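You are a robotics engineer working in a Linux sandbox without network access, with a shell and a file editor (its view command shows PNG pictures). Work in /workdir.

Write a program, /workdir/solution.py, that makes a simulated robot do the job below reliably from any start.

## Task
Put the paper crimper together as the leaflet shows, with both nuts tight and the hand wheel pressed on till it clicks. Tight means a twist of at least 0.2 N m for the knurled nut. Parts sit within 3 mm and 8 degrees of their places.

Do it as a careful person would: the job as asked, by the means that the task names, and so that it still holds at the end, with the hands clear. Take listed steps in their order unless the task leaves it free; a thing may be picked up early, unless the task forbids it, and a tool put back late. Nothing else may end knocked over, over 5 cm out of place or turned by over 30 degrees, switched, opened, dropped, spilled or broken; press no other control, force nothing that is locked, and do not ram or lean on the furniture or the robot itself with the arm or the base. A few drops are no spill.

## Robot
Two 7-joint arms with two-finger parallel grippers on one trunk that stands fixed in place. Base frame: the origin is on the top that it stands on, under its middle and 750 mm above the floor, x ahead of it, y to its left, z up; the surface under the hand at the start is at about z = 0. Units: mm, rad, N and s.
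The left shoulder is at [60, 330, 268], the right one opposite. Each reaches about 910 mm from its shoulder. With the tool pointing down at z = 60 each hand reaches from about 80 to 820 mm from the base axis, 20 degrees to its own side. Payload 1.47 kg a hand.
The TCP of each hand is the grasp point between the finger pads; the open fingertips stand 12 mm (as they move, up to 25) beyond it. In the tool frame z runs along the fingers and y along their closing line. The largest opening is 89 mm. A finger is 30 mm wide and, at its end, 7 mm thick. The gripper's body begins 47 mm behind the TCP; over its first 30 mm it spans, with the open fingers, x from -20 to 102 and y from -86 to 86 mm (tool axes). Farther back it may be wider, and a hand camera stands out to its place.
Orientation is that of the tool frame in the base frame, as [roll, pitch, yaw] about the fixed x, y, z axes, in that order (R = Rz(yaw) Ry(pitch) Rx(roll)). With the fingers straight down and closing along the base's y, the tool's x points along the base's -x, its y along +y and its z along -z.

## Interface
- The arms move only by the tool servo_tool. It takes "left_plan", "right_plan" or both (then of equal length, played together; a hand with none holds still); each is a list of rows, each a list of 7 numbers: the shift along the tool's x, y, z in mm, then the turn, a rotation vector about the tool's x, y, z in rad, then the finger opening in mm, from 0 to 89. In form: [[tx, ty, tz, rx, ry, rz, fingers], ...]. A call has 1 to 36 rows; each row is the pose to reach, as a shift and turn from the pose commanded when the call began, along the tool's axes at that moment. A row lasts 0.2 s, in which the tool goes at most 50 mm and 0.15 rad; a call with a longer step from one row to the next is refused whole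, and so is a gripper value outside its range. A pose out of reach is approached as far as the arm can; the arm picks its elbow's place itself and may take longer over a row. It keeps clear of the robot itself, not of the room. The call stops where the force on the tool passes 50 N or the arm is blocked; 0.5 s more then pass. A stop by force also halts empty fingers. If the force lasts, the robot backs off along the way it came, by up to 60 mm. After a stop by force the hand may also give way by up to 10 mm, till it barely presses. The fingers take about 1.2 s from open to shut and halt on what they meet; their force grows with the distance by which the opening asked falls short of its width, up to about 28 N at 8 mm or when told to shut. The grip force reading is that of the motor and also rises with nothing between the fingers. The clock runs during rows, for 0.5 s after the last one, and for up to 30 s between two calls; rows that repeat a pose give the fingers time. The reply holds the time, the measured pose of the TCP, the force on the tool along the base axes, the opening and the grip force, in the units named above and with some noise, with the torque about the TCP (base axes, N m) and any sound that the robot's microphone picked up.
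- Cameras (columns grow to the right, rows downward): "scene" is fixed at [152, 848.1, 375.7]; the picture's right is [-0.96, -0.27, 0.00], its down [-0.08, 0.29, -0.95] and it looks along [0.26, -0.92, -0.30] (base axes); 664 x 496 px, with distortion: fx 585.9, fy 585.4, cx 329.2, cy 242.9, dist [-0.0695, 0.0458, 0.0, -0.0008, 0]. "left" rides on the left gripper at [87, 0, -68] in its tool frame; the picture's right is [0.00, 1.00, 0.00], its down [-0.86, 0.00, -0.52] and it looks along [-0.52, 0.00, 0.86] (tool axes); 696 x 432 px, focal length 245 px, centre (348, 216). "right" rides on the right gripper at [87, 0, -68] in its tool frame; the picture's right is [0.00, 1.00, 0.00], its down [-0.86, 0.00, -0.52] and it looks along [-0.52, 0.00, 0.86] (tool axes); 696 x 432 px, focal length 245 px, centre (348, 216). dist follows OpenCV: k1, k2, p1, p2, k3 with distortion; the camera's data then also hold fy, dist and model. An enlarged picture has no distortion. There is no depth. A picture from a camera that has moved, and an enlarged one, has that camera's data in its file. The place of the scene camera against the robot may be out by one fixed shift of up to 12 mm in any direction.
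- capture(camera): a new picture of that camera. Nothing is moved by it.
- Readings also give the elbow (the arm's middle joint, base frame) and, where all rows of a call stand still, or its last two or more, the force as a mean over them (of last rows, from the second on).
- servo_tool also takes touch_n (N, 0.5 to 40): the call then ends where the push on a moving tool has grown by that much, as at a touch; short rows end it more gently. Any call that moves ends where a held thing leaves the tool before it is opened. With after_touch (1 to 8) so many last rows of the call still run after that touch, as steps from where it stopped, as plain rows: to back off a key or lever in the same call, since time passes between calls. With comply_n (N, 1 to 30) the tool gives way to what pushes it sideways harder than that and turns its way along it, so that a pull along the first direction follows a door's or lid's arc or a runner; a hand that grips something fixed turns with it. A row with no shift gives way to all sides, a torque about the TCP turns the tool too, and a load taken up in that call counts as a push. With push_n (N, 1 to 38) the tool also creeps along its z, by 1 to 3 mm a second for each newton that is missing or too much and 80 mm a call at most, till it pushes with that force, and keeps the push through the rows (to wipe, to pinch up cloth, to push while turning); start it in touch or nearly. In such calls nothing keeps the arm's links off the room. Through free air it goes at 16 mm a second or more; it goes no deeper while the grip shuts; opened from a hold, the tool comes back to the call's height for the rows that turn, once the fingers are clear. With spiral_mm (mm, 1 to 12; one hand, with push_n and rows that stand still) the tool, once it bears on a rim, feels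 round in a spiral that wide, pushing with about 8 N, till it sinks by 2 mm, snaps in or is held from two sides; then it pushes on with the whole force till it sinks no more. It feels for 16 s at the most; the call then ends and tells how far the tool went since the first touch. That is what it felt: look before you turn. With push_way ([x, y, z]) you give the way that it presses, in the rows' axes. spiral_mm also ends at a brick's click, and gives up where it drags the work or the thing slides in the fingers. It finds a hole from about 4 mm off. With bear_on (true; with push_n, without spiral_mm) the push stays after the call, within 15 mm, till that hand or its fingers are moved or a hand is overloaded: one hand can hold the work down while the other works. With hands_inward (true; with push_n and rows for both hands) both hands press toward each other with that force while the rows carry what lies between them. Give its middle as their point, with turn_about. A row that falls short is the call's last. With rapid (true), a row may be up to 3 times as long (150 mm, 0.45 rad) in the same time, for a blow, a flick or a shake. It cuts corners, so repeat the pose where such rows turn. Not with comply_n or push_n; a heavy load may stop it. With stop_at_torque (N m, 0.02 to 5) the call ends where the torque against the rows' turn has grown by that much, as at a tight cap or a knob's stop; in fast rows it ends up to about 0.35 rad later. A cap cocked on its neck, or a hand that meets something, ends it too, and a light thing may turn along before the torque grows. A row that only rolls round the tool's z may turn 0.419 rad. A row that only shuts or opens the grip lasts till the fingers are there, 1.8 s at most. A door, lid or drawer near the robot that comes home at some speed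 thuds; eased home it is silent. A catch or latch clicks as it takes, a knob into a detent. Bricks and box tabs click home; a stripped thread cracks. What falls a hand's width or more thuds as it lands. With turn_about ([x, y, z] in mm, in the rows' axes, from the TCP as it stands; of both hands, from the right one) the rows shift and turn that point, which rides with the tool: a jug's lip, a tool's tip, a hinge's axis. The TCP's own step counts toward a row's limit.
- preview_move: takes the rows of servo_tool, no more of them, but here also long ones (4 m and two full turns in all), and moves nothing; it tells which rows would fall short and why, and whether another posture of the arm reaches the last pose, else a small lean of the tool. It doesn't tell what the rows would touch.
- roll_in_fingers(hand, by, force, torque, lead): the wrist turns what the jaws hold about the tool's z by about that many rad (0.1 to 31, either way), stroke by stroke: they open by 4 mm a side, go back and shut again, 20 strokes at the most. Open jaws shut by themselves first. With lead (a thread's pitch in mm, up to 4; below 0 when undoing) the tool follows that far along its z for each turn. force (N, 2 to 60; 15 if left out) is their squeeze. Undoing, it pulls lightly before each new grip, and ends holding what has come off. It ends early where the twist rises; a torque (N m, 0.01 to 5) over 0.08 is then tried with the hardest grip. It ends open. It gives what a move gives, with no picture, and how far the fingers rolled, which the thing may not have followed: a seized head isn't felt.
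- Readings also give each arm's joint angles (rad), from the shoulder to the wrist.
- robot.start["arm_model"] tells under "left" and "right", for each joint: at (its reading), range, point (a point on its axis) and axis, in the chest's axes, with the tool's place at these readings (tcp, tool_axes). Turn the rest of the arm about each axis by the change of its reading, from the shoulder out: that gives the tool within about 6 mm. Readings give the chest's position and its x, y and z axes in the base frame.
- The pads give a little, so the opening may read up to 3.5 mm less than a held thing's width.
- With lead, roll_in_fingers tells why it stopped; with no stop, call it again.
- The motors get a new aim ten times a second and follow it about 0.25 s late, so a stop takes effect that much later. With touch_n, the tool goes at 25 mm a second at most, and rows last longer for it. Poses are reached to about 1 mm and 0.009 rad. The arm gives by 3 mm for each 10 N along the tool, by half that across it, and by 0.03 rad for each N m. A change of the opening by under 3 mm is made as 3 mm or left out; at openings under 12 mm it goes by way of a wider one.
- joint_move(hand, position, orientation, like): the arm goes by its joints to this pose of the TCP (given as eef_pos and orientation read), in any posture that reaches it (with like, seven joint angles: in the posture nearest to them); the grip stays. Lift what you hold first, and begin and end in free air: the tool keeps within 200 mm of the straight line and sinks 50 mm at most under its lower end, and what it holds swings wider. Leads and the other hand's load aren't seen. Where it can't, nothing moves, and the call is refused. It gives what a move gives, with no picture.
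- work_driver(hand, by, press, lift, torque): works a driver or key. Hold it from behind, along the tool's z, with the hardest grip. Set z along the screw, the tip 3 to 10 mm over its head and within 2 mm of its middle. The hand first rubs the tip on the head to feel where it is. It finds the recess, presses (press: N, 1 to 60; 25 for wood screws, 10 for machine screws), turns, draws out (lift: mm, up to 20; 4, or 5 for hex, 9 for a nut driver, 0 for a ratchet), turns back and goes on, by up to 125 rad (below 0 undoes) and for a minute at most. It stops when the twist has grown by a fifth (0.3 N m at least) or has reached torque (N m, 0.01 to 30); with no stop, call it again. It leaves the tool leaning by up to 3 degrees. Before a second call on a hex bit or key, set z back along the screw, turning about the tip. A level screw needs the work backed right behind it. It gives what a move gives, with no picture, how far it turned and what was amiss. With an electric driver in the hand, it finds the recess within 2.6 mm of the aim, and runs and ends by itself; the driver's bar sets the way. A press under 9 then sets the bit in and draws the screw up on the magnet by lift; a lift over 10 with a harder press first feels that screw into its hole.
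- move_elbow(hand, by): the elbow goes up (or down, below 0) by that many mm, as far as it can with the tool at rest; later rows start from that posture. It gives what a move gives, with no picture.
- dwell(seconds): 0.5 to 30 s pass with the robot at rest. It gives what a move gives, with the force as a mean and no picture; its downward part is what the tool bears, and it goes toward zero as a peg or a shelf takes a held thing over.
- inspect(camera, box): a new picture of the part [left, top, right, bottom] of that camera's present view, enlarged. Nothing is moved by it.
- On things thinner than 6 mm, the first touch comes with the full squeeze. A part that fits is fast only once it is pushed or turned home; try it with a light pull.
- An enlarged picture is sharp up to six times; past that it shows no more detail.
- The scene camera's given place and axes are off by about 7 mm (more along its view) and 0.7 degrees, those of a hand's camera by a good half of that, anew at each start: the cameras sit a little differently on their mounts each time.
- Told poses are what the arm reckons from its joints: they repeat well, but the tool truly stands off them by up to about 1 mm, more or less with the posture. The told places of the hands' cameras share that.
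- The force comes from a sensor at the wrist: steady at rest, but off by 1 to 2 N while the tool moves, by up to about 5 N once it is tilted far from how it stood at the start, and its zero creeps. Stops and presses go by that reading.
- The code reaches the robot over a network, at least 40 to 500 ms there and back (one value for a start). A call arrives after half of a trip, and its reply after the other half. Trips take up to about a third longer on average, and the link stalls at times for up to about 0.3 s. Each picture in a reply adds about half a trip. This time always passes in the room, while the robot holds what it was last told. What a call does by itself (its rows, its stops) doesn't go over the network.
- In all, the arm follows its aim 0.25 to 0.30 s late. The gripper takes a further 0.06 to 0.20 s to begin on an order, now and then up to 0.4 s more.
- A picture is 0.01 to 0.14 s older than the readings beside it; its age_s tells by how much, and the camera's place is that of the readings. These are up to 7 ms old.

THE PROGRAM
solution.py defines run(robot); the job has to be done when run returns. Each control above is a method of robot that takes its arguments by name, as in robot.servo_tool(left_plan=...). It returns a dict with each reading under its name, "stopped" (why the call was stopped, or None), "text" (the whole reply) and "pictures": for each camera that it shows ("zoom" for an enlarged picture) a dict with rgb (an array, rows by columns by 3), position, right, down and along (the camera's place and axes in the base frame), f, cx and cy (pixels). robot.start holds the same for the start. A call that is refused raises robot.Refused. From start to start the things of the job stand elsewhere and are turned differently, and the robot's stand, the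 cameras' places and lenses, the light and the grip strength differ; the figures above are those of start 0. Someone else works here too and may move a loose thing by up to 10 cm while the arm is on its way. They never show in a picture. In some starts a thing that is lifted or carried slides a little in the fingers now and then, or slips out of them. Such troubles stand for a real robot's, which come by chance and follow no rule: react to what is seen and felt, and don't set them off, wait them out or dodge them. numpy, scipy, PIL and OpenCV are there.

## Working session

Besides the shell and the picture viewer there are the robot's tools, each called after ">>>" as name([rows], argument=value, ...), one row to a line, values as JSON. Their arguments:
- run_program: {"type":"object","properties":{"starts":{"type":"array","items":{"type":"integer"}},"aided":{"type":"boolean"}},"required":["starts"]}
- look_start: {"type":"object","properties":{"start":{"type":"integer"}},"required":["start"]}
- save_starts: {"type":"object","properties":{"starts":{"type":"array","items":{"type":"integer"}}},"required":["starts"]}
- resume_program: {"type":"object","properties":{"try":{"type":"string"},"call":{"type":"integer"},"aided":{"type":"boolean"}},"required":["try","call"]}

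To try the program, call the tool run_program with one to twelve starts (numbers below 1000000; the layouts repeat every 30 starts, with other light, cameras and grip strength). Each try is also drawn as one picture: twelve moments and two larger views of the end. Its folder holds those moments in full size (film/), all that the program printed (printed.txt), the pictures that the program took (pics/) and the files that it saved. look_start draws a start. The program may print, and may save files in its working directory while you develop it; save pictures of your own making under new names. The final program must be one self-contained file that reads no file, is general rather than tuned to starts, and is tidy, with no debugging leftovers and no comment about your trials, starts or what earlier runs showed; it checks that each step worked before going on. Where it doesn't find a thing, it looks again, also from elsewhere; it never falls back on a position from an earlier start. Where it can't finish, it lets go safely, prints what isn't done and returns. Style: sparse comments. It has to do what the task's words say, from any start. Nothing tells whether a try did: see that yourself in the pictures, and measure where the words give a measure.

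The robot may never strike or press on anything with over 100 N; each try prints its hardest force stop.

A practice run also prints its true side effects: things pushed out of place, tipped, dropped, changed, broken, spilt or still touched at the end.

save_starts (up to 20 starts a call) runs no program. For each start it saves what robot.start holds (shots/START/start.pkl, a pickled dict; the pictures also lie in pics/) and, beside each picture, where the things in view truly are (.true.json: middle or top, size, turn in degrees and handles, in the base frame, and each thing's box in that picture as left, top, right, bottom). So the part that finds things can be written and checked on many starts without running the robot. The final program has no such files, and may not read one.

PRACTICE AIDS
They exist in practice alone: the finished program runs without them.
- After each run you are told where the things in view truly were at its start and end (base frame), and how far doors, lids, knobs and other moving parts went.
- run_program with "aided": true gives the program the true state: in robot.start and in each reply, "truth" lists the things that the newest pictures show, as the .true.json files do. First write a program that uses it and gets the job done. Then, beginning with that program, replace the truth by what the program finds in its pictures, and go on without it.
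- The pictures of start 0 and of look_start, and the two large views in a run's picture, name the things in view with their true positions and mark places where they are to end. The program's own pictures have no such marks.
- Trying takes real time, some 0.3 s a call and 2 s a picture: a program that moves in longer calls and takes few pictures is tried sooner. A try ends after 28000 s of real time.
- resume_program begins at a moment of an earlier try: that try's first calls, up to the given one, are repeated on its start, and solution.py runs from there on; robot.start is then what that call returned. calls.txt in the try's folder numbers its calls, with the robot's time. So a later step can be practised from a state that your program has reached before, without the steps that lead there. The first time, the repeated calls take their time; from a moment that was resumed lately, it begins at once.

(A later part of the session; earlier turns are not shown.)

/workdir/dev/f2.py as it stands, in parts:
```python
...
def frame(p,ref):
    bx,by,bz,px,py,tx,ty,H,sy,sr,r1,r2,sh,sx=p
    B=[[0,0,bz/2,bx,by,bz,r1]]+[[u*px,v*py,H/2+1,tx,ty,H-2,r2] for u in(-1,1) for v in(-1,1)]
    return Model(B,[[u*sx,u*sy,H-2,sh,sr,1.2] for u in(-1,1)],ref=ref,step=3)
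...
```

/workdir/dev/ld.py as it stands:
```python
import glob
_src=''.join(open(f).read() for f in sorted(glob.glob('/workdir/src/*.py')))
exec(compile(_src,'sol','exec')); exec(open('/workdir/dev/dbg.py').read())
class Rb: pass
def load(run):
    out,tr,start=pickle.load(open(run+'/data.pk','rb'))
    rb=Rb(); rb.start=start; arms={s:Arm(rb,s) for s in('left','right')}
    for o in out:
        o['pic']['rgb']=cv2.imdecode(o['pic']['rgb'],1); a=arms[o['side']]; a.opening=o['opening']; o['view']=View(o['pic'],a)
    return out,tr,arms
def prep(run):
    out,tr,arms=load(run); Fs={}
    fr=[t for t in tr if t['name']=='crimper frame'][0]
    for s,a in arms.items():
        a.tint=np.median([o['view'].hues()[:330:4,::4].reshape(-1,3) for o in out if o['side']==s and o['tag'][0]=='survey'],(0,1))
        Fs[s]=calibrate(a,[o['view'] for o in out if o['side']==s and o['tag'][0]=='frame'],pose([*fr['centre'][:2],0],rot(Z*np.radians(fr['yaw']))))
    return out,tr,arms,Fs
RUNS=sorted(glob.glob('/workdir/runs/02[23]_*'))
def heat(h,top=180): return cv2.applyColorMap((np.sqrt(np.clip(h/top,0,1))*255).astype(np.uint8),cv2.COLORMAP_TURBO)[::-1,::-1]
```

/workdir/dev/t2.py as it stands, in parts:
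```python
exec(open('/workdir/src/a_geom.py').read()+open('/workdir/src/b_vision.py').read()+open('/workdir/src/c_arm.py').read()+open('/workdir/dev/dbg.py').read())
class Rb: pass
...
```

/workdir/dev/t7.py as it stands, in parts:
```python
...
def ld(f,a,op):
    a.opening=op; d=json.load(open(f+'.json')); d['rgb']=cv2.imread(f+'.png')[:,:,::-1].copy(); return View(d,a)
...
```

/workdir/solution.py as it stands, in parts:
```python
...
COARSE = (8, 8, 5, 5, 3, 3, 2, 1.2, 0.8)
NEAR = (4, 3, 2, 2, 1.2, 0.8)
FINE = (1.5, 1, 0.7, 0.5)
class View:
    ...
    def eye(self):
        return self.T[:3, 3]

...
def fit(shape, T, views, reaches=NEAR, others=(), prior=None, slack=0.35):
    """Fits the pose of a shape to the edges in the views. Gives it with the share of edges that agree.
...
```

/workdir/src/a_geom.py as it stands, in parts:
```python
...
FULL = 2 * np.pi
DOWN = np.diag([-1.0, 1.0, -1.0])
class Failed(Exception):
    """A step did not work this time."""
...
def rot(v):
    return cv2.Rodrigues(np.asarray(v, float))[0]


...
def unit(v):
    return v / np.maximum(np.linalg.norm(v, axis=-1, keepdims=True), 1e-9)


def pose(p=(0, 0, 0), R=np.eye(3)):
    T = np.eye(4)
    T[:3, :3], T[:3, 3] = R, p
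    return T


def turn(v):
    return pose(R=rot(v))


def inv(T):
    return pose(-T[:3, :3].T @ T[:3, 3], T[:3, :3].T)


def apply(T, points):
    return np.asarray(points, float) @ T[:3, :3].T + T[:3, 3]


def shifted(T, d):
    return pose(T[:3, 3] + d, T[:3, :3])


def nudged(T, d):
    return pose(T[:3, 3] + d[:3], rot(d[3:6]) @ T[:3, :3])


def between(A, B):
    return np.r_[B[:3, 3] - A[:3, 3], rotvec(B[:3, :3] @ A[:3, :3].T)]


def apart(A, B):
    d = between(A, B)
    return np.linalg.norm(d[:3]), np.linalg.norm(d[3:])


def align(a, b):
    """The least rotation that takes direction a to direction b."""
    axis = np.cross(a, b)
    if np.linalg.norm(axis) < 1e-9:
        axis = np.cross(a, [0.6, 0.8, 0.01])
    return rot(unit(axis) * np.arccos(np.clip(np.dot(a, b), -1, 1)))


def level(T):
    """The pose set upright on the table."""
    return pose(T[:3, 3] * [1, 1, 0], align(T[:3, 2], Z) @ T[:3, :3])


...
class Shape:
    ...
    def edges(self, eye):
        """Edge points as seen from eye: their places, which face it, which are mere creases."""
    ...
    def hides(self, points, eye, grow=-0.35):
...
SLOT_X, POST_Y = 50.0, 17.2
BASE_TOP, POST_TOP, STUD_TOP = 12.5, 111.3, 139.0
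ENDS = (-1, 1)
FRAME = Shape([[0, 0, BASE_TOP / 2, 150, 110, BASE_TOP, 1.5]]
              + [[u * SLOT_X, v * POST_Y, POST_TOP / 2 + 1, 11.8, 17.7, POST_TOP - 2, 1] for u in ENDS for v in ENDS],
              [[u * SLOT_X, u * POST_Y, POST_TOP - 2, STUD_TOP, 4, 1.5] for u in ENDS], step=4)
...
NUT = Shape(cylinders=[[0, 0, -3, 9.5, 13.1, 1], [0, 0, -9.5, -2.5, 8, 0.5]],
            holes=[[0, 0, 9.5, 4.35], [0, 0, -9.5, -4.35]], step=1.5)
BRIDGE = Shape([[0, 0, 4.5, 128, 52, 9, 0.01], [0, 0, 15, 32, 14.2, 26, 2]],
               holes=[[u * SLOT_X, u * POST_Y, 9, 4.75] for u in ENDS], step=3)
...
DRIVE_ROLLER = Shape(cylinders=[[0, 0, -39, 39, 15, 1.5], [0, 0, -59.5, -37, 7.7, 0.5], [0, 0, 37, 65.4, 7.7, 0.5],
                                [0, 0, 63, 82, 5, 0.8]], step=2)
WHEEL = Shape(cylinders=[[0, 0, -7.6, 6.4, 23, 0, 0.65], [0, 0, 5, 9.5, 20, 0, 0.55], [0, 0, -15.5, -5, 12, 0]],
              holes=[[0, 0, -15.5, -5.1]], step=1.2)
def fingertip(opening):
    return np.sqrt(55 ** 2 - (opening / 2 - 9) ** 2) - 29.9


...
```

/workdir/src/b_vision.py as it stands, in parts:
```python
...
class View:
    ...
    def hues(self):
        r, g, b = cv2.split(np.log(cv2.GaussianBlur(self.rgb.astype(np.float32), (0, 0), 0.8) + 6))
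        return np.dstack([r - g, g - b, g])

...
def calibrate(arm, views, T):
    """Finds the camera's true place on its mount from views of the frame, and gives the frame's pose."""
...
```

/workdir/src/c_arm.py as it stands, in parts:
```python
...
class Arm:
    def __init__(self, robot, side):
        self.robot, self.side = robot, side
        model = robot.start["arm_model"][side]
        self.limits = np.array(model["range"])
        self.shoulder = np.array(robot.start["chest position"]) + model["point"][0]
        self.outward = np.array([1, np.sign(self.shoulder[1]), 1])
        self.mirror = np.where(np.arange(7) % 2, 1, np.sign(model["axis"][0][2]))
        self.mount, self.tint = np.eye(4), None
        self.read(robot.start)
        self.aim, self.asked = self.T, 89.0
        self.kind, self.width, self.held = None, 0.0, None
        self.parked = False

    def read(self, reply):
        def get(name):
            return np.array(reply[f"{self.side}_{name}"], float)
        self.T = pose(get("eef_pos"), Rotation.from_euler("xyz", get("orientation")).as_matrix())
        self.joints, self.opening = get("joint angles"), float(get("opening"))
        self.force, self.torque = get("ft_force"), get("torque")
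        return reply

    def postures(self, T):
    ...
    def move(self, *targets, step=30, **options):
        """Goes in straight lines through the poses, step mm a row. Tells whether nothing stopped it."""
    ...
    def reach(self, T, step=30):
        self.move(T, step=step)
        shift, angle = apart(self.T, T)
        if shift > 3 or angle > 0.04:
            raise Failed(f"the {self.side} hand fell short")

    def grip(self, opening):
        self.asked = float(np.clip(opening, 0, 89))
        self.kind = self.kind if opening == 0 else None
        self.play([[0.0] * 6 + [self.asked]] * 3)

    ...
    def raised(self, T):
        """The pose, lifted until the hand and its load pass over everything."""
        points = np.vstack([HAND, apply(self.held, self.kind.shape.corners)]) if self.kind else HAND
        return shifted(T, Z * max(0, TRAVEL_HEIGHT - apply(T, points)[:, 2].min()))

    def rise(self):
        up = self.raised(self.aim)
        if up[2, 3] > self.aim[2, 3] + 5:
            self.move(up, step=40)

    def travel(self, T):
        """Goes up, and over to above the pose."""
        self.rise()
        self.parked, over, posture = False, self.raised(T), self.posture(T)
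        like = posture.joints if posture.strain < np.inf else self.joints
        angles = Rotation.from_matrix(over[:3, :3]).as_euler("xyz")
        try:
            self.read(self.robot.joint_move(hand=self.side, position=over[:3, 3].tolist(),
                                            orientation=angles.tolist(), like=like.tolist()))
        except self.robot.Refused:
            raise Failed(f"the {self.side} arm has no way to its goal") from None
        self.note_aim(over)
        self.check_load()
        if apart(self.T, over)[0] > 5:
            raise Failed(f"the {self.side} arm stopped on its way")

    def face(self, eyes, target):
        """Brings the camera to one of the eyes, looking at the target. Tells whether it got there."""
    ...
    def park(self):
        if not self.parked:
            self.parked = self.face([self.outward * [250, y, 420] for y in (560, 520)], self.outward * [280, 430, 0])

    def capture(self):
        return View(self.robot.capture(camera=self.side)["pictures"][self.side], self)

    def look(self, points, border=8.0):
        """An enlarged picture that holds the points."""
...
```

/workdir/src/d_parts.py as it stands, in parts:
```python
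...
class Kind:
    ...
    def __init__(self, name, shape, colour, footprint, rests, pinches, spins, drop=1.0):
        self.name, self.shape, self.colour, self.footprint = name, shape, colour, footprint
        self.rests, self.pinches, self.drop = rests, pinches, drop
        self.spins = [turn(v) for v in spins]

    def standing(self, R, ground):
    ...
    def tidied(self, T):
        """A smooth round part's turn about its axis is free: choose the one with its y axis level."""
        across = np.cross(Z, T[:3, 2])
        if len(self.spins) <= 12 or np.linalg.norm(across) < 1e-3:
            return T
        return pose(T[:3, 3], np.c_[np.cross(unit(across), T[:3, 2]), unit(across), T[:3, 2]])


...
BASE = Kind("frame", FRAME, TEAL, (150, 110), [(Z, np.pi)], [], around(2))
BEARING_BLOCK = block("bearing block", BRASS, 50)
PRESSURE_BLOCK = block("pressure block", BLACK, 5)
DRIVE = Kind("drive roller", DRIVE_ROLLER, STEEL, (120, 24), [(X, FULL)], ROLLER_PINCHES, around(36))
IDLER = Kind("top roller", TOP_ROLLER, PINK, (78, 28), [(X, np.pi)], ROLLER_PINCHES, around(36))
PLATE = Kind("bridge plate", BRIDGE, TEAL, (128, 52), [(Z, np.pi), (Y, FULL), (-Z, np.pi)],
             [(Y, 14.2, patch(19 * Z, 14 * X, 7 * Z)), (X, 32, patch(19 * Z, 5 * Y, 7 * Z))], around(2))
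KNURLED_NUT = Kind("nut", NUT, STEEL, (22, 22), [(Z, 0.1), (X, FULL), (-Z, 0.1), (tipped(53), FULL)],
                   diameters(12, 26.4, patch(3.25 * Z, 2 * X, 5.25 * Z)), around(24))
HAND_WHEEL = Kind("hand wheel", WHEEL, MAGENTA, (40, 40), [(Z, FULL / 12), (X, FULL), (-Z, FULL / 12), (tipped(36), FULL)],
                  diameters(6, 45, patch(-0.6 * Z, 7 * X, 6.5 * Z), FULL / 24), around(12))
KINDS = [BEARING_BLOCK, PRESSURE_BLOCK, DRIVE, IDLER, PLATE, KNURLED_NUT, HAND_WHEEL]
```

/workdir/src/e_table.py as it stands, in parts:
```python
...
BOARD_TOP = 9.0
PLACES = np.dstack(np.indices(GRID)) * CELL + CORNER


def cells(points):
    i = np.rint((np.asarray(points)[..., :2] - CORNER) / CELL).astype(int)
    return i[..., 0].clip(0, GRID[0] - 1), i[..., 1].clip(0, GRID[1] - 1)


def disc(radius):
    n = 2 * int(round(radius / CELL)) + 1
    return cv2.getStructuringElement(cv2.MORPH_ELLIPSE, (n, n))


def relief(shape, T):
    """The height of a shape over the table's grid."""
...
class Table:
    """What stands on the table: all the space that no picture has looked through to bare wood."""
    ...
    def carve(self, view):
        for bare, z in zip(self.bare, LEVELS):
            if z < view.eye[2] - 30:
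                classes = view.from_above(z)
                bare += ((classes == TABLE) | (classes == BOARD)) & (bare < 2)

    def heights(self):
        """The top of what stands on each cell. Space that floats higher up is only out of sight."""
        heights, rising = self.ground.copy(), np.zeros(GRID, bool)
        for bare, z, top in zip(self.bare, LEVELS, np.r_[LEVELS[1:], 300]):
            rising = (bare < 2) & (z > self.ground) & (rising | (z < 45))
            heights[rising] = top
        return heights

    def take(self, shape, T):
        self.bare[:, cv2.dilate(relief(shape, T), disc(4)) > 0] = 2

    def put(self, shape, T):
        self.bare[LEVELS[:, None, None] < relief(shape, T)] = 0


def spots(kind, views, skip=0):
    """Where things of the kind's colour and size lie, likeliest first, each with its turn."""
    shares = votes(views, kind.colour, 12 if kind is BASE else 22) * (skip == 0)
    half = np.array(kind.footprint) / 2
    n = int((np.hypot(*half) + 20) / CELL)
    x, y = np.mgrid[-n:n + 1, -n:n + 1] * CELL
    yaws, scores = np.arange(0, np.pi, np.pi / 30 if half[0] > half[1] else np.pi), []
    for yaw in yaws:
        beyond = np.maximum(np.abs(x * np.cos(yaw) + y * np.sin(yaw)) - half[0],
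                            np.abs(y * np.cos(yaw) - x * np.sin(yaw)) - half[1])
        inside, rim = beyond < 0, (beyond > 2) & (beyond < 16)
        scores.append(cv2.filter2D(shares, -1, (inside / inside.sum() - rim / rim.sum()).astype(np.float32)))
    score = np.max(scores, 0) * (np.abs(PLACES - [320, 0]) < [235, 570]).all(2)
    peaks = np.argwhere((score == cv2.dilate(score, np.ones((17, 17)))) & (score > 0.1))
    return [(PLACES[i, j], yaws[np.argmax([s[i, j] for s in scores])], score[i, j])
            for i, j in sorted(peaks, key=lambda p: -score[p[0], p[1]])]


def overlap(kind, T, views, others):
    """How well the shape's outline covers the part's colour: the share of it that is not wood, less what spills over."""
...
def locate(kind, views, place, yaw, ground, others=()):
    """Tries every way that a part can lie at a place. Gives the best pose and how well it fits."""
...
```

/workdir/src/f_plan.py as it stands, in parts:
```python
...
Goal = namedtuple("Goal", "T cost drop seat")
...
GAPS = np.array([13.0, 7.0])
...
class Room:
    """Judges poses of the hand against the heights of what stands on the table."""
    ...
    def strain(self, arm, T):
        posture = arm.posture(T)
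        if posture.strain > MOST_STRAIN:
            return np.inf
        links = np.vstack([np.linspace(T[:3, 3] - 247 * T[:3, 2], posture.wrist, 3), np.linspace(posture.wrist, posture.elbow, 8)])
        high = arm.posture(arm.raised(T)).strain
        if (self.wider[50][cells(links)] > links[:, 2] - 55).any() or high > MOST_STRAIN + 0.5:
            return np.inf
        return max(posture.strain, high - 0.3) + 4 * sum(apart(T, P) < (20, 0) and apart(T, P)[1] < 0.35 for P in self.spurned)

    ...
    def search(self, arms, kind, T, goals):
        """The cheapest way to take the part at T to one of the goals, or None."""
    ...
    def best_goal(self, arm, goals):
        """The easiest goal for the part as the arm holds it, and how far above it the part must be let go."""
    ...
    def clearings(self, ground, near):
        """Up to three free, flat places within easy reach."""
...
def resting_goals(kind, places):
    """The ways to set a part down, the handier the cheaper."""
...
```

```bash
cd /workdir && python3 - <<'EOF'
s=open('src/a_geom.py').read()
s=s.replace('''def align(a, b):''','''def alike(A, B, shift, angle):
    d, a = apart(A, B)
    return d < shift and a < angle


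def align(a, b):''')
open('src/a_geom.py','w').write(s)
s=open('src/f_plan.py').read()
s=s.replace("4 * sum(apart(T, P) < (20, 0) and apart(T, P)[1] < 0.35 for P in self.spurned)","4 * sum(alike(T, P, 20, 0.35) for P in self.spurned)")
open('src/f_plan.py','w').write(s)
s=open('src/c_arm.py').read()
s=s.replace('''        shift, angle = apart(self.T, T)
        if shift > 3 or angle > 0.04:
''','''        if not alike(self.T, T, 3, 0.04):
''').replace("if apart(self.T, over)[0] > 5:","if not alike(self.T, over, 5, 0.06):")
s=s.replace('''        self.force, self.torque = get("ft_force"), get("torque")
''','''        self.force, self.torque = get("ft_force"), get("torque")
        self.heard += reply.get("heard") or ""
''').replace("        self.mount, self.tint = np.eye(4), None\n","        self.mount, self.tint, self.heard = np.eye(4), None, \"\"\n")
open('src/c_arm.py','w').write(s)
s=open('src/d_parts.py').read()
s=s.replace("        self.spins = [turn(v) for v in spins]\n","        self.spins, self.smooth = [turn(v) for v in spins], len(spins) > 12\n").replace("if len(self.spins) <= 12 or","if not self.smooth or")
open('src/d_parts.py','w').write(s)
s=open('src/e_table.py').read()
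s=s.replace('''            heights[rising] = top
        return heights
''','''            heights[rising] = top
        return np.where(ROBOT_SIDE, self.ground, heights)
''').replace('''PLACES = np.dstack(np.indices(GRID)) * CELL + CORNER
''','''PLACES = np.dstack(np.indices(GRID)) * CELL + CORNER
ROBOT_SIDE = (PLACES[..., 0] < 80) | (np.hypot(PLACES[..., 0] - 60, np.abs(PLACES[..., 1]) - 330) < 90)
''').replace('''    score = np.max(scores, 0) * (np.abs(PLACES - [320, 0]) < [235, 570]).all(2)''','''    score = np.max(scores, 0) * (np.abs(PLACES - [320, 0]) < [235, 570]).all(2) * ~ROBOT_SIDE''')
s=s.replace('''    return [(PLACES[i, j], yaws[np.argmax([s[i, j] for s in scores])], score[i, j])
''','''    return [(PLACES[i, j], yaws[np.argmax([s[i, j] for s in scores])])
''').replace("& (score > 0.1))","& (score > 0.17))")
open('src/e_table.py','w').write(s)
EOF
cat > src/g_job.py <<'EOF'


# ---------------------------------------------------------------- the job

SURVEY = [([240, 620, 400], [270, 430, 0]), ([430, 370, 400], [300, 330, 0]),
          ([210, 200, 400], [270, 230, 0]), ([420, 110, 400], [300, 130, 0])]
ON_FLOOR = [3, 3, 1, 0.005, 0.005, 0.03]
OFFSETS = [(0, 0), (0, 0), (1, 0), (-1, 0), (0, 1), (0, -1), (1, 1), (-1, -1), (1, -1), (-1, 1), (2, 0), (-2, 0), (0, 2), (0, -2)]
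GOOD_FIT = 0.4
AXLE_HEIGHT, NUT_ON_STUD, NUT_HOME, PITCH, TIGHT = 47.7, 138.5, 130.0, 1.25, 0.35


class Seat:
    """A part's place in the frame's axes. Coming in against way, it can first touch at lead from there."""

    def __init__(self, place, lead, R=np.eye(3), way=Z):
        self.T, self.lead, self.way = pose(place, R), lead, way


def in_slots(z):
    return [Seat([u * SLOT_X, 0, z], POST_TOP + 13 - z) for u in ENDS]


def roller_seat(z, end):
    return Seat([0, 0, z], POST_TOP + 8 - z, np.c_[end * Y, Z, end * X])


def wheel_seat(end):
    return Seat([end * 80.8, 0, AXLE_HEIGHT], 18, np.c_[end * Y, Z, end * X], end * X)


def on_studs():
    return [Seat([u * SLOT_X, u * POST_Y, NUT_ON_STUD], STUD_TOP + 9.5 - NUT_ON_STUD) for u in ENDS]


def eyes_around(point, angles, radii, height=310):
    return [np.r_[point[:2], height] + rot(Z * a) @ X * r for a in angles for r in radii]


class Job:
    def __init__(self, robot):
        self.robot = robot
        self.arms = [Arm(robot, "left"), Arm(robot, "right")]
        self.frame, self.table = None, None
        self.built, self.loose, self.spurned = [], {}, []

    # what is where

    def standing(self):
        return [(FRAME, self.frame)] + [(kind.shape, self.frame @ seat.T) for kind, seat in self.built]

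    def ground(self):
        return np.maximum(self.table.ground, np.minimum(relief(FRAME, self.frame), BASE_TOP))

    def room(self, without=None, ahead=()):
        heights = self.table.heights()
        if without:
            heights = np.where(cv2.dilate(relief(*without), disc(4)) > 0, self.table.ground, heights)
        return Room(np.max([heights] + [relief(*thing) for thing in (*self.standing(), *ahead)], 0), self.spurned)

    def goals(self, kind, seats):
        return [Goal(self.frame @ seat.T @ spin, 0.0, kind.drop, seat) for seat in seats for spin in kind.spins]

    def use(self, arm):
        for other in self.arms:
            if other is not arm:
                other.park()
        return arm

    def arm_near(self, point):
        return self.use(self.arms[int(point[1] < 0)])

    def survey(self):
        """Looks over the whole table with both hands. The first time, it also calibrates their cameras on the frame."""
        views = []
        for arm in self.arms:
            self.use(arm).grip(89)
            wide = [arm.capture() for eye, target in SURVEY if arm.face([arm.outward * eye], arm.outward * target)]
            new = arm.tint is None
            if new:
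                arm.tint = np.median([view.hues()[:330:4, ::4].reshape(-1, 3) for view in wide], (0, 1))
            views += wide
            F, close = self.spot_frame(views), []
            for angle in FULL * (np.arange(4) + 0.5) / 4 * arm.outward[1]:
                if arm.face(eyes_around(F[:3, 3], angle + np.array([-0.4, 0, 0.4]), (80, 130)), F[:3, 3] + 60 * Z):
                    views.append(arm.capture())
                    close.append(arm.look(apply(F, FRAME.corners), 12))
            F, score = fit(FRAME, calibrate(arm, close, F) if new else F, close, COARSE + FINE)
            if score < GOOD_FIT - 0.1:
                arm.tint = None if new else arm.tint
                raise Failed("the frame was not found")
            self.frame = F
        self.table = Table(views)
        self.table.take(FRAME, self.frame)
        self.loose = {kind: self.spots(kind, views) for kind in KINDS}

    def spot_frame(self, views):
        for place, yaw in spots(BASE, views):
            poses = [pose(np.r_[place, 0], rot(Z * (yaw + a))) for a in (0, np.pi)]
            return poses[0] if self.frame is None else min(poses, key=lambda F: apart(F, self.frame)[1])
        raise Failed("the frame was not found")

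    def spots(self, kind, views):
        things = self.standing()[0 if kind is PLATE else 1:]
        return spots(kind, views, cv2.dilate(sum((relief(*thing) for thing in things), np.zeros(GRID)), disc(4)))

    def examine(self, kind, place, yaw):
        """Looks at a place from three sides. Gives the pose of the part there, or None, and the wide pictures."""
        arm, heights = self.arm_near(place), self.room().heights
        target = np.r_[place, self.ground()[cells(place)] + 13]
        outward = np.arctan2(*(place - arm.shoulder[:2])[::-1])
        wide, close = [], []
        for angle in outward + np.array([-2.1, 0, 2.1]):
            eyes = eyes_around(target, angle + np.linspace(-0.8, 0.8, 5), (100, 170))
            rays = np.linspace(target, eyes, 60)[6:]
            hidden = (heights[cells(rays)] > rays[..., 2]).sum(0)
            if arm.face([eye for eye, n in zip(eyes, hidden) if n <= hidden.min()], target) or arm.face(eyes, target):
                wide.append(arm.capture())
                close.append(arm.look(target + np.vstack([np.eye(3), -np.eye(3)]) * kind.shape.radius, 12))
                self.table.carve(wide[-1])
        if len(close) < 2:
            return None, wide
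        T, score = locate(kind, close, place, yaw, self.ground(), self.standing())
        return (T if score > GOOD_FIT else None), wide

    def find(self, kind):
        """Yields the poses of loose parts of a kind. Where one is gone, it looks round about, then everywhere."""
        for again in range(2):
            if again or self.table is None:
                self.survey()
            queue, tried = self.loose[kind][:3], []
            while queue and len(tried) < 5:
                place, yaw = queue.pop(0)
                tried.append(place)
                T, wide = self.examine(kind, place, yaw)
                if T is not None:
                    yield T
                elif wide:
                    self.forget(place)
                    known = tried + [spot for spot, _ in queue]
                    fresh = [s for s in self.spots(kind, wide) if np.linalg.norm(s[0] - place) < 160
                             and np.linalg.norm(known - s[0], axis=1).min() > 8]
                    queue = fresh[:1] + queue

    def forget(self, place, radius=20):
        for kind, found in self.loose.items():
            self.loose[kind] = [spot for spot in found if np.linalg.norm(spot[0] - place) > radius]

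    def see_frame(self, arm):
        """Fits the frame anew as this hand sees it from where it is."""
        def refit(F, reaches):
            self.frame = F
            others = self.standing()[1:] + ([(arm.kind.shape, arm.T @ arm.held)] if arm.kind else [])
            return fit(FRAME, F, [view], reaches, others, (level(F), np.eye(3), ON_FLOOR))
        old, view = self.frame, arm.look(apply(self.frame, FRAME.corners))
        F, score = refit(old, NEAR[1:] + FINE[2:])
        if score < GOOD_FIT:
            F, score = max((F, score), refit(old, COARSE + FINE), key=lambda t: t[1])
        if score < GOOD_FIT - 0.1:
            view = arm.capture()
            F, score = refit(self.spot_frame([view]), COARSE)
            view = arm.look(apply(F, FRAME.corners))
            F, score = refit(F, NEAR + FINE)
        self.frame = F if score > GOOD_FIT - 0.1 else old
        if self.frame is old:
            raise Failed("the frame is not where it was")
        return view

    def see_load(self, arm):
        """Fits the part in the fingers anew: it may have slid."""
        shape, T = arm.kind.shape, arm.T @ arm.held
        view, axes = arm.look(apply(T, shape.corners), 7), arm.T[:3, :3]

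        def refit(x, z, angle):
            start = nudged(T, np.r_[axes @ [x, 0, z], axes[:, 1] * angle])
            return fit(shape, start, [view], NEAR[1:] + FINE[2:], self.standing(), (start, axes, [2, 1, 2, 0.02, 0.05, 0.02]))
        first = refit(0, 0, 0)
        best = max((refit(x, z, a) for x, z in ((0, 0), (4, 0), (-4, 0), (0, 4), (-3, 7), (3, 7)) for a in (-0.2, 0, 0.2)),
                   key=lambda t: t[1])
        T, score = best if best[1] > first[1] + 0.03 else first
        if score < GOOD_FIT - 0.1:
            raise Failed(f"the {arm.kind.name} sits badly in the fingers")
        arm.held = inv(view.tool) @ T

    def see_stub(self, arm, seat):
        """Centres the wheel's seat on the stub, which has some play in the slots."""
        D = next(self.frame @ s.T for kind, s in self.built if kind is DRIVE)
        others = [(WHEEL, arm.T @ arm.held)] + [thing for thing in self.standing() if thing[0] is not DRIVE_ROLLER]
        D, score = fit(DRIVE_ROLLER, D, [arm.look(apply(D, [0, 0, 72]), 22)], NEAR[2:] + FINE[2:], others,
                       (D, self.frame[:3, :3], [1, 1, 0.3, 0.01, 0.003, 0.01]))
        tip = apply(inv(self.frame) @ D, [0, 0, 82])
        if score > GOOD_FIT - 0.1:
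            seat.T[1:3, 3] = np.clip(tip[1:], [-1.5, AXLE_HEIGHT - 1], [1.5, AXLE_HEIGHT + 1])

    def seated(self, kind, seat):
        """Whether the part is seen on its seat, from one of the sides that show most of it."""
        def in_sight(eye):
            points, facing, _ = kind.shape.edges(apply(inv(T), eye))
            points = apply(T, points[facing])
            return np.mean(~np.any([shape.hides(apply(inv(P), points), apply(inv(P), eye)) for shape, P in self.standing()], 0))
        T = self.frame @ seat.T
        arm = next((arm for arm in self.arms if not arm.parked), self.arms[0])
        eyes = sorted(eyes_around(T[:3, 3], np.arange(12) * FULL / 12, [170], 290), key=in_sight, reverse=True)
        for choice in (eyes[:2], eyes[2:4], eyes[4:6]):
            if self.use(arm).face(choice, T[:3, 3]):
                self.see_frame(arm)
                T = self.frame @ seat.T
                view, prior = arm.look(apply(T, kind.shape.corners)), (T, self.frame[:3, :3], [0.6, 0.4, 1.5, 0.02, 0.02, 0.02])
                found, score = max((fit(kind.shape, T @ spin, [view], NEAR[1:] + FINE[2:], self.standing(), (T @ spin, *prior[1:]))
                                    for spin in ([turn(Z * a) for a in np.arange(4) * FULL / 48] if kind is HAND_WHEEL else [np.eye(4)])),
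                                   key=lambda t: t[1])
                if score > GOOD_FIT - 0.1 and apart(found, T)[0] < 2.5 and overlap(kind, found, [view], self.standing()) > 0.15:
                    return True
        return False

    # moving a part

    def plan(self, kind, T, seats):
        """A grasp that takes the part to a seat, else one that first lays it down more handily."""
        room, goals = self.room((kind.shape, T)), self.goals(kind, seats)
        direct = room.search(self.arms, kind, T, goals)
        if direct and direct.cost < 6:
            return direct
        rests, first = resting_goals(kind, room.clearings(self.table.ground, T[:2, 3])), None
        for _ in range(4):
            plan = room.search(self.arms, kind, T, rests) if rests else None
            if plan is None:
                break
            onward = room.search(self.arms, kind, kind.tidied(plan.goal.T), goals)
            if onward:
                return plan if direct is None or max(plan.cost - 1.5, onward.cost) < direct.cost - 1 else direct
            first = first or plan
            rests = [goal for goal in rests if not alike(goal.T, plan.goal.T, 40, 0.9)]
        return direct or first

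    def pick(self, kind, T, plan):
        arm, P = self.use(plan.arm), T @ plan.tool
        way = unit(Z - P[:3, 1] * P[2, 1])
        self.spurned.append(P)
        arm.travel(shifted(P, way * 50))
        arm.grip(plan.width + plan.gap)
        arm.reach(shifted(P, way * 50))
        self.spurned.pop()
        view = arm.look(apply(T, kind.shape.corners), 10)
        found, score = fit(kind.shape, T, [view], NEAR[1:] + FINE[2:], self.standing(), (T, np.eye(3), [1.5, 1.5, 0.3, 0.004, 0.004, 0.02]))
        if score < GOOD_FIT - 0.1 or apart(found, T)[0] > 4 or overlap(kind, found, [view], self.standing()) < 0.15:
            raise Failed("it is no longer where it was")
        P = found @ plan.tool
        self.spurned.append(P)
        if not arm.move(shifted(P, way * 8), P, step=(5, 2.5), touch_n=6) and between(P, arm.aim)[2] > 2.5:
            raise Failed("something is in the fingers' way")
        arm.reach(shifted(P, way * max(0.0, 0.4 * (arm.force[2] - 3))), 3)
        arm.grip(0)
        if abs(arm.opening + 0.5 - plan.width) > 3.5:
            arm.grip(plan.width + plan.gap)
            raise Failed("the fingers did not close on it")
        self.spurned.pop()
        arm.kind, arm.width, arm.held = kind, plan.width, inv(arm.T) @ found
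        arm.held[1, 3] = inv(plan.tool)[1, 3]
        self.table.take(kind.shape, T)
        self.forget(T[:2, 3], kind.shape.radius * 0.9)
        arm.move(shifted(arm.aim, Z * 20), arm.raised(arm.aim), step=(7, 30))

    def release(self, arm):
        arm.grip(arm.width + GAPS[1] + 1)
        way = unit(Z - arm.aim[:3, 1] * arm.aim[2, 1])
        clear = shifted(arm.aim, way * 30)
        arm.move(clear, arm.raised(clear), step=(12, 35))
        arm.grip(70)

    def set_down(self, arm, goals):
        kind, room = arm.kind, self.room()
        arm.travel(room.best_goal(arm, goals)[0].T @ inv(arm.held))
        self.see_load(arm)
        goal, lift = room.best_goal(arm, goals)
        P = shifted(goal.T, Z * max(lift, 0.5)) @ inv(arm.held)
        arm.reach(shifted(P, Z * 45))
        if not arm.move(shifted(P, Z * 8), P, step=(5, 2), touch_n=5):
            if between(P, arm.aim)[2] > 4:
                self.table = None
                raise Failed("something lies where it was to go")
            arm.move(shifted(P, Z * max(0.5, between(P, arm.aim)[2])), step=3)
        self.release(arm)
        self.table.put(kind.shape, goal.T)
        length = goal.T[:3, np.ptp(kind.shape.corners, axis=0).argmax()]
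        self.loose[kind].insert(0, (apply(goal.T, kind.shape.middle)[:2], np.arctan2(length[1], length[0])))

    def insert(self, arm, seats):
        """Brings the held part over a seat, lines it up by sight, and feels it in."""
        kind = arm.kind

        def at(distance, offset=(0, 0)):
            sides = np.array([np.cross(Y, seat.way), Y])
            return self.frame @ shifted(seat.T, seat.way * distance + offset @ sides) @ spin @ inv(arm.held)

        goal, _ = self.room().best_goal(arm, self.goals(kind, seats))
        for _ in range(3):
            seat, spin = goal.seat, inv(self.frame @ goal.seat.T) @ goal.T
            arm.travel(at(seat.lead + 6))
            self.see_load(arm)
            self.see_frame(arm)
            goal, lift = self.room().best_goal(arm, self.goals(kind, [seat]))
            spin = inv(self.frame @ seat.T) @ goal.T
            if alike(arm.T, arm.raised(at(seat.lead + 6)), 40, 0.4):
                break
        gap = 5 if kind is HAND_WHEEL else max(lift, 0.7)
        arm.reach(shifted(at(seat.lead + 6), Z * 40))
        if kind is HAND_WHEEL:
            self.see_frame(arm)
            self.see_stub(arm, seat)
        if not arm.move(at(seat.lead + 6), step=5, touch_n=7):
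            raise Failed("something is in the way to its seat")
        start = seat.lead + 4
        for n, offset in enumerate(np.array(OFFSETS, float)):
            if n < 2:
                self.see_load(arm)
                if kind is not HAND_WHEEL:
                    self.see_frame(arm)
            if start < seat.lead:
                offset = np.clip(offset, -1, 1)
            arm.move(at(start, offset), step=4)
            marks = np.maximum([start - 12, min(start - 12, gap + 9), gap], gap)
            went = arm.move(*(at(d, offset) for d in marks), step=(1.6, 5, 2), touch_n=7)
            left = between(at(0), arm.aim)[:3] @ self.frame[:3, :3] @ seat.way
            if went or left < gap + 1.5:
                break
            start = min(left + 6, seat.lead + 4)
            arm.move(at(start, offset), step=4)
        else:
            raise Failed("it does not go in")
        if kind is HAND_WHEEL:
            self.press(arm, lambda d: at(d, offset))
        elif not went:
            arm.move(at(left + 1, offset), step=2)
        self.release(arm)
        return seat

    def press(self, arm, at):
        arm.heard = ""
        for distance in np.arange(-1.5, -9.1, -1.5):
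            arm.move(at(distance), step=1.5)
            if "snap" in arm.heard or "click" in arm.heard:
                arm.move(shifted(arm.aim, -unit(between(at(1), at(0))[:3]) * min(np.linalg.norm(arm.force) / 5, 3)), step=1.5)
                return
        arm.move(at(25), step=4)
        raise Failed("it did not click")

    def tighten(self, seat):
        """Runs a nut down its stud from above, then twists it tight."""
        def over(z, yaw):
            return pose(apply(self.frame, [*seat.T[:2, 3], z]) + Z * (fingertip(26) - 2), rot(Z * yaw) @ DOWN)

        def ease(option):
            posture = option[0].posture(over(NUT_ON_STUD, option[1]))
            return posture.strain + 0.3 * abs(posture.joints[6]) + 0.3 * option[0].parked

        arm, yaw = min(itertools.product(self.arms, np.arange(16) * FULL / 16), key=ease)
        self.use(arm).travel(over(NUT_ON_STUD, yaw))
        arm.grip(38)
        arm.reach(over(NUT_ON_STUD + 35, yaw))
        self.see_frame(arm)
        if not arm.move(over(seat.T[2, 3], yaw), step=5, touch_n=7):
            raise Failed("something is in the way to the nut")
        for stroke in range(13):
            arm.grip(36)
            arm.spin(-2.65 - arm.joints[6])
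            arm.grip(0)
            if abs(arm.opening - 26.4) > 3:
                arm.grip(38)
                raise Failed("the nut is not on its stud")
            if stroke == 0:
                arm.move(shifted(arm.aim, -Z), step=1)
            if not arm.spin(2.65 - arm.joints[6], PITCH, stop_at_torque=0.15):
                break
        arm.grip(36)
        arm.spin(-arm.joints[6])
        reply = arm.read(self.robot.roll_in_fingers(hand=arm.side, by=8, force=15, lead=PITCH, torque=TIGHT))
        arm.aim, arm.width = arm.T, 30
        self.release(arm)
        seat.T[2, 3] = NUT_HOME
        if "torque asked" not in (reply["stopped"] or ""):
            raise Failed("the nut did not come tight")

    def recover(self):
        """Sets down what is held and lifts both hands clear."""
        for arm in self.arms:
            arm.rise()
            if arm.kind:
                if self.table is None:
                    raise Failed("the table has changed")
                self.set_down(arm, resting_goals(arm.kind, self.room().clearings(self.table.ground, arm.T[:2, 3])))

    def install(self, kind, seats):
        """Puts one part of a kind on one of the seats, which it takes from the list."""
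        for _ in range(10):
            try:
                T, plan = next(((T, plan) for T in self.find(kind) if (plan := self.plan(kind, T, seats))), (None, None))
                if plan is None:
                    break
                self.pick(kind, T, plan)
                if plan.goal.seat is None:
                    self.set_down(plan.arm, [plan.goal])
                    continue
                seat = self.insert(plan.arm, seats)
                if kind is KNURLED_NUT:
                    self.tighten(seat)
                if not self.seated(kind, seat):
                    raise Failed("it is not seen on its seat")
                self.built.append((kind, seat))
                seats.remove(seat)
                return
            except Failed as why:
                print(f"{kind.name}: {why}")
                self.recover()
        raise Failed(f"the {kind.name} could not be fitted")

    def stub_end(self):
        """The end of the frame where the wheel will be easier to put on."""
        ahead = [(BRIDGE, self.frame @ pose(Z * POST_TOP))] + [(NUT, self.frame @ seat.T) for seat in on_studs()]
        place = self.room().clearings(self.table.ground, [300, 200])[0][0]
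        T = HAND_WHEEL.standing(np.eye(3), place)
        room = self.room(ahead=ahead)

        def cost(end):
            plan = room.search(self.arms, HAND_WHEEL, T, self.goals(HAND_WHEEL, [wheel_seat(end)]))
            return plan.cost if plan else 100 - end * self.frame[0, 0]
        return min(ENDS, key=cost)

    def assemble(self, steps):
        for arm in self.arms:
            arm.move(shifted(arm.aim, Z * max(5, 340 - arm.aim[2, 3])))
        self.survey()
        end = self.stub_end()
        steps += [(BEARING_BLOCK, in_slots(27)), (DRIVE, [roller_seat(AXLE_HEIGHT, end)]), (IDLER, [roller_seat(76, 1)]),
                  (PRESSURE_BLOCK, in_slots(97)), (PLATE, [Seat(Z * POST_TOP, STUD_TOP - POST_TOP)]),
                  (KNURLED_NUT, on_studs()), (HAND_WHEEL, [wheel_seat(end)])]
        for kind, seats in steps:
            while seats:
                self.install(kind, seats)


def run(robot):
    job, steps = Job(robot), []
    try:
        job.assemble(steps)
        print("The crimper is together.")
    except Failed as why:
        print(f"Stopped: {why}. Not done:", ", ".join(kind.name for kind, seats in steps for _ in seats))
    for arm in job.arms:
        arm.park()
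EOF
cat > /tmp/c.py <<'EOF'
exec(open('/workdir/dev/ld.py').read())
import sys
NAMES={'bearing block':BEARING_BLOCK,'drive roller':DRIVE,'top roller':IDLER,'pressure block':PRESSURE_BLOCK,'bridge plate':PLATE,'knurled nut':KNURLED_NUT,'hand wheel':HAND_WHEEL}
def lean(P): return round(np.degrees(np.arccos(-P[2,2])))
for run in RUNS[int(sys.argv[1])::int(sys.argv[2])]:
    out,tr,arms,Fs=prep(run)
    job=Job.__new__(Job); job.arms=list(arms.values()); job.frame=Fs['right']; job.built=[]; job.spurned=[]
    vs=[o['view'] for o in out if o['tag'][0]=='survey']; job.table=Table(vs)
    for o in out:
        if o['tag'][0]=='look': job.table.carve(o['view'])
    job.table.take(FRAME,job.frame)
    t0=time.time(); end=job.stub_end(); print(run[-2:],'end',end,round(time.time()-t0,1))
    steps=[(BEARING_BLOCK, in_slots(27)), (DRIVE, [roller_seat(AXLE_HEIGHT, end)]), (IDLER, [roller_seat(76, 1)]),(PRESSURE_BLOCK, in_slots(97)), (PLATE, [Seat(Z * POST_TOP, STUD_TOP - POST_TOP)]),(KNURLED_NUT, on_studs()), (HAND_WHEEL, [wheel_seat(end)])]
    for (n,k),(_,seats) in zip(NAMES.items(),steps):
        sp=job.spots(k,vs)
        for t in tr:
            if t['name']!=n: continue
            p,yaw=min(sp,key=lambda s:np.linalg.norm(s[0]-t['centre'][:2]))
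            zs=[o['view'] for o in out if o['tag'][0]=='part' and o['tag'][3]==t['centre']]
            T,s=locate(k,zs,p,yaw,job.ground(),job.standing()[:1]); txt=f"  {n[:3]} {t['centre'][:2]} t{t['tilt']} s{s:.2f}"
            for it in range(4):
                t0=time.time(); pl=job.plan(k,T,seats)
                if pl is None: txt+=' NONE'; break
                txt+=f" | {pl.arm.side[0]} c{pl.cost:.1f} w{pl.width:.0f} g{pl.gap:.0f} {lean(T@pl.tool)}>{lean(pl.goal.T@pl.tool)}"
                job.table.take(k.shape,T)
                if pl.goal.seat:
                    a=pl.arm; a.kind,a.width,a.held=k,pl.width,inv(pl.tool)
                    txt+=f" drop{job.room().best_goal(a,[pl.goal])[1]:.0f} {time.time()-t0:.1f}s"; a.kind=None; break
                txt+=f" at{pl.goal.T[:3,3].round()} {time.time()-t0:.1f}s"; T=k.tidied(pl.goal.T)
            seat=pl.goal.seat if pl and pl.goal.seat else seats[0]; seats.remove(seat); job.built.append((k,seat))
            if k is KNURLED_NUT: seat.T[2,3]=130
            print(txt,flush=True)
EOF
export OMP_NUM_THREADS=1 OPENBLAS_NUM_THREADS=1; timeout 500 python3 /tmp/c.py 0 12
```

```text
30 end -1 0.7
  bea [284.0, -110.0] t90 s0.76 | l c4.6 w20 g13 45>45 drop4 0.3s
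  bea [303.0, -317.0] t0 s0.75 | r c2.7 w20 g13 15>15 drop25 0.6s
  dri [193.0, 291.0] t90 s0.59 | l c3.5 w29 g13 53>52 at[390. 283.  15.] 1.5s | l c0.9 w29 g13 0>0 drop0 0.9s
  top [283.0, 299.0] t90 s0.61 | l c1.4 w29 g13 20>0 drop0 1.0s
  pre [285.0, -253.0] t0 s0.80 | l c1.8 w20 g13 0>0 drop5 0.8s
  pre [214.0, -420.0] t0 s0.74 NONE
  bri [188.0, -277.0] t0 s0.75 | r c1.4 w32 g13 38>37 drop0 0.2s
  knu [417.0, -299.0] t180 s0.58 NONE
  knu [326.0, -225.0] t0 s0.66 | r c0.2 w26 g13 8>8 drop0 1.6s
  han [315.0, 158.0] t0 s0.78 | l c2.3 w45 g13 60>33 drop0 0.6s
```

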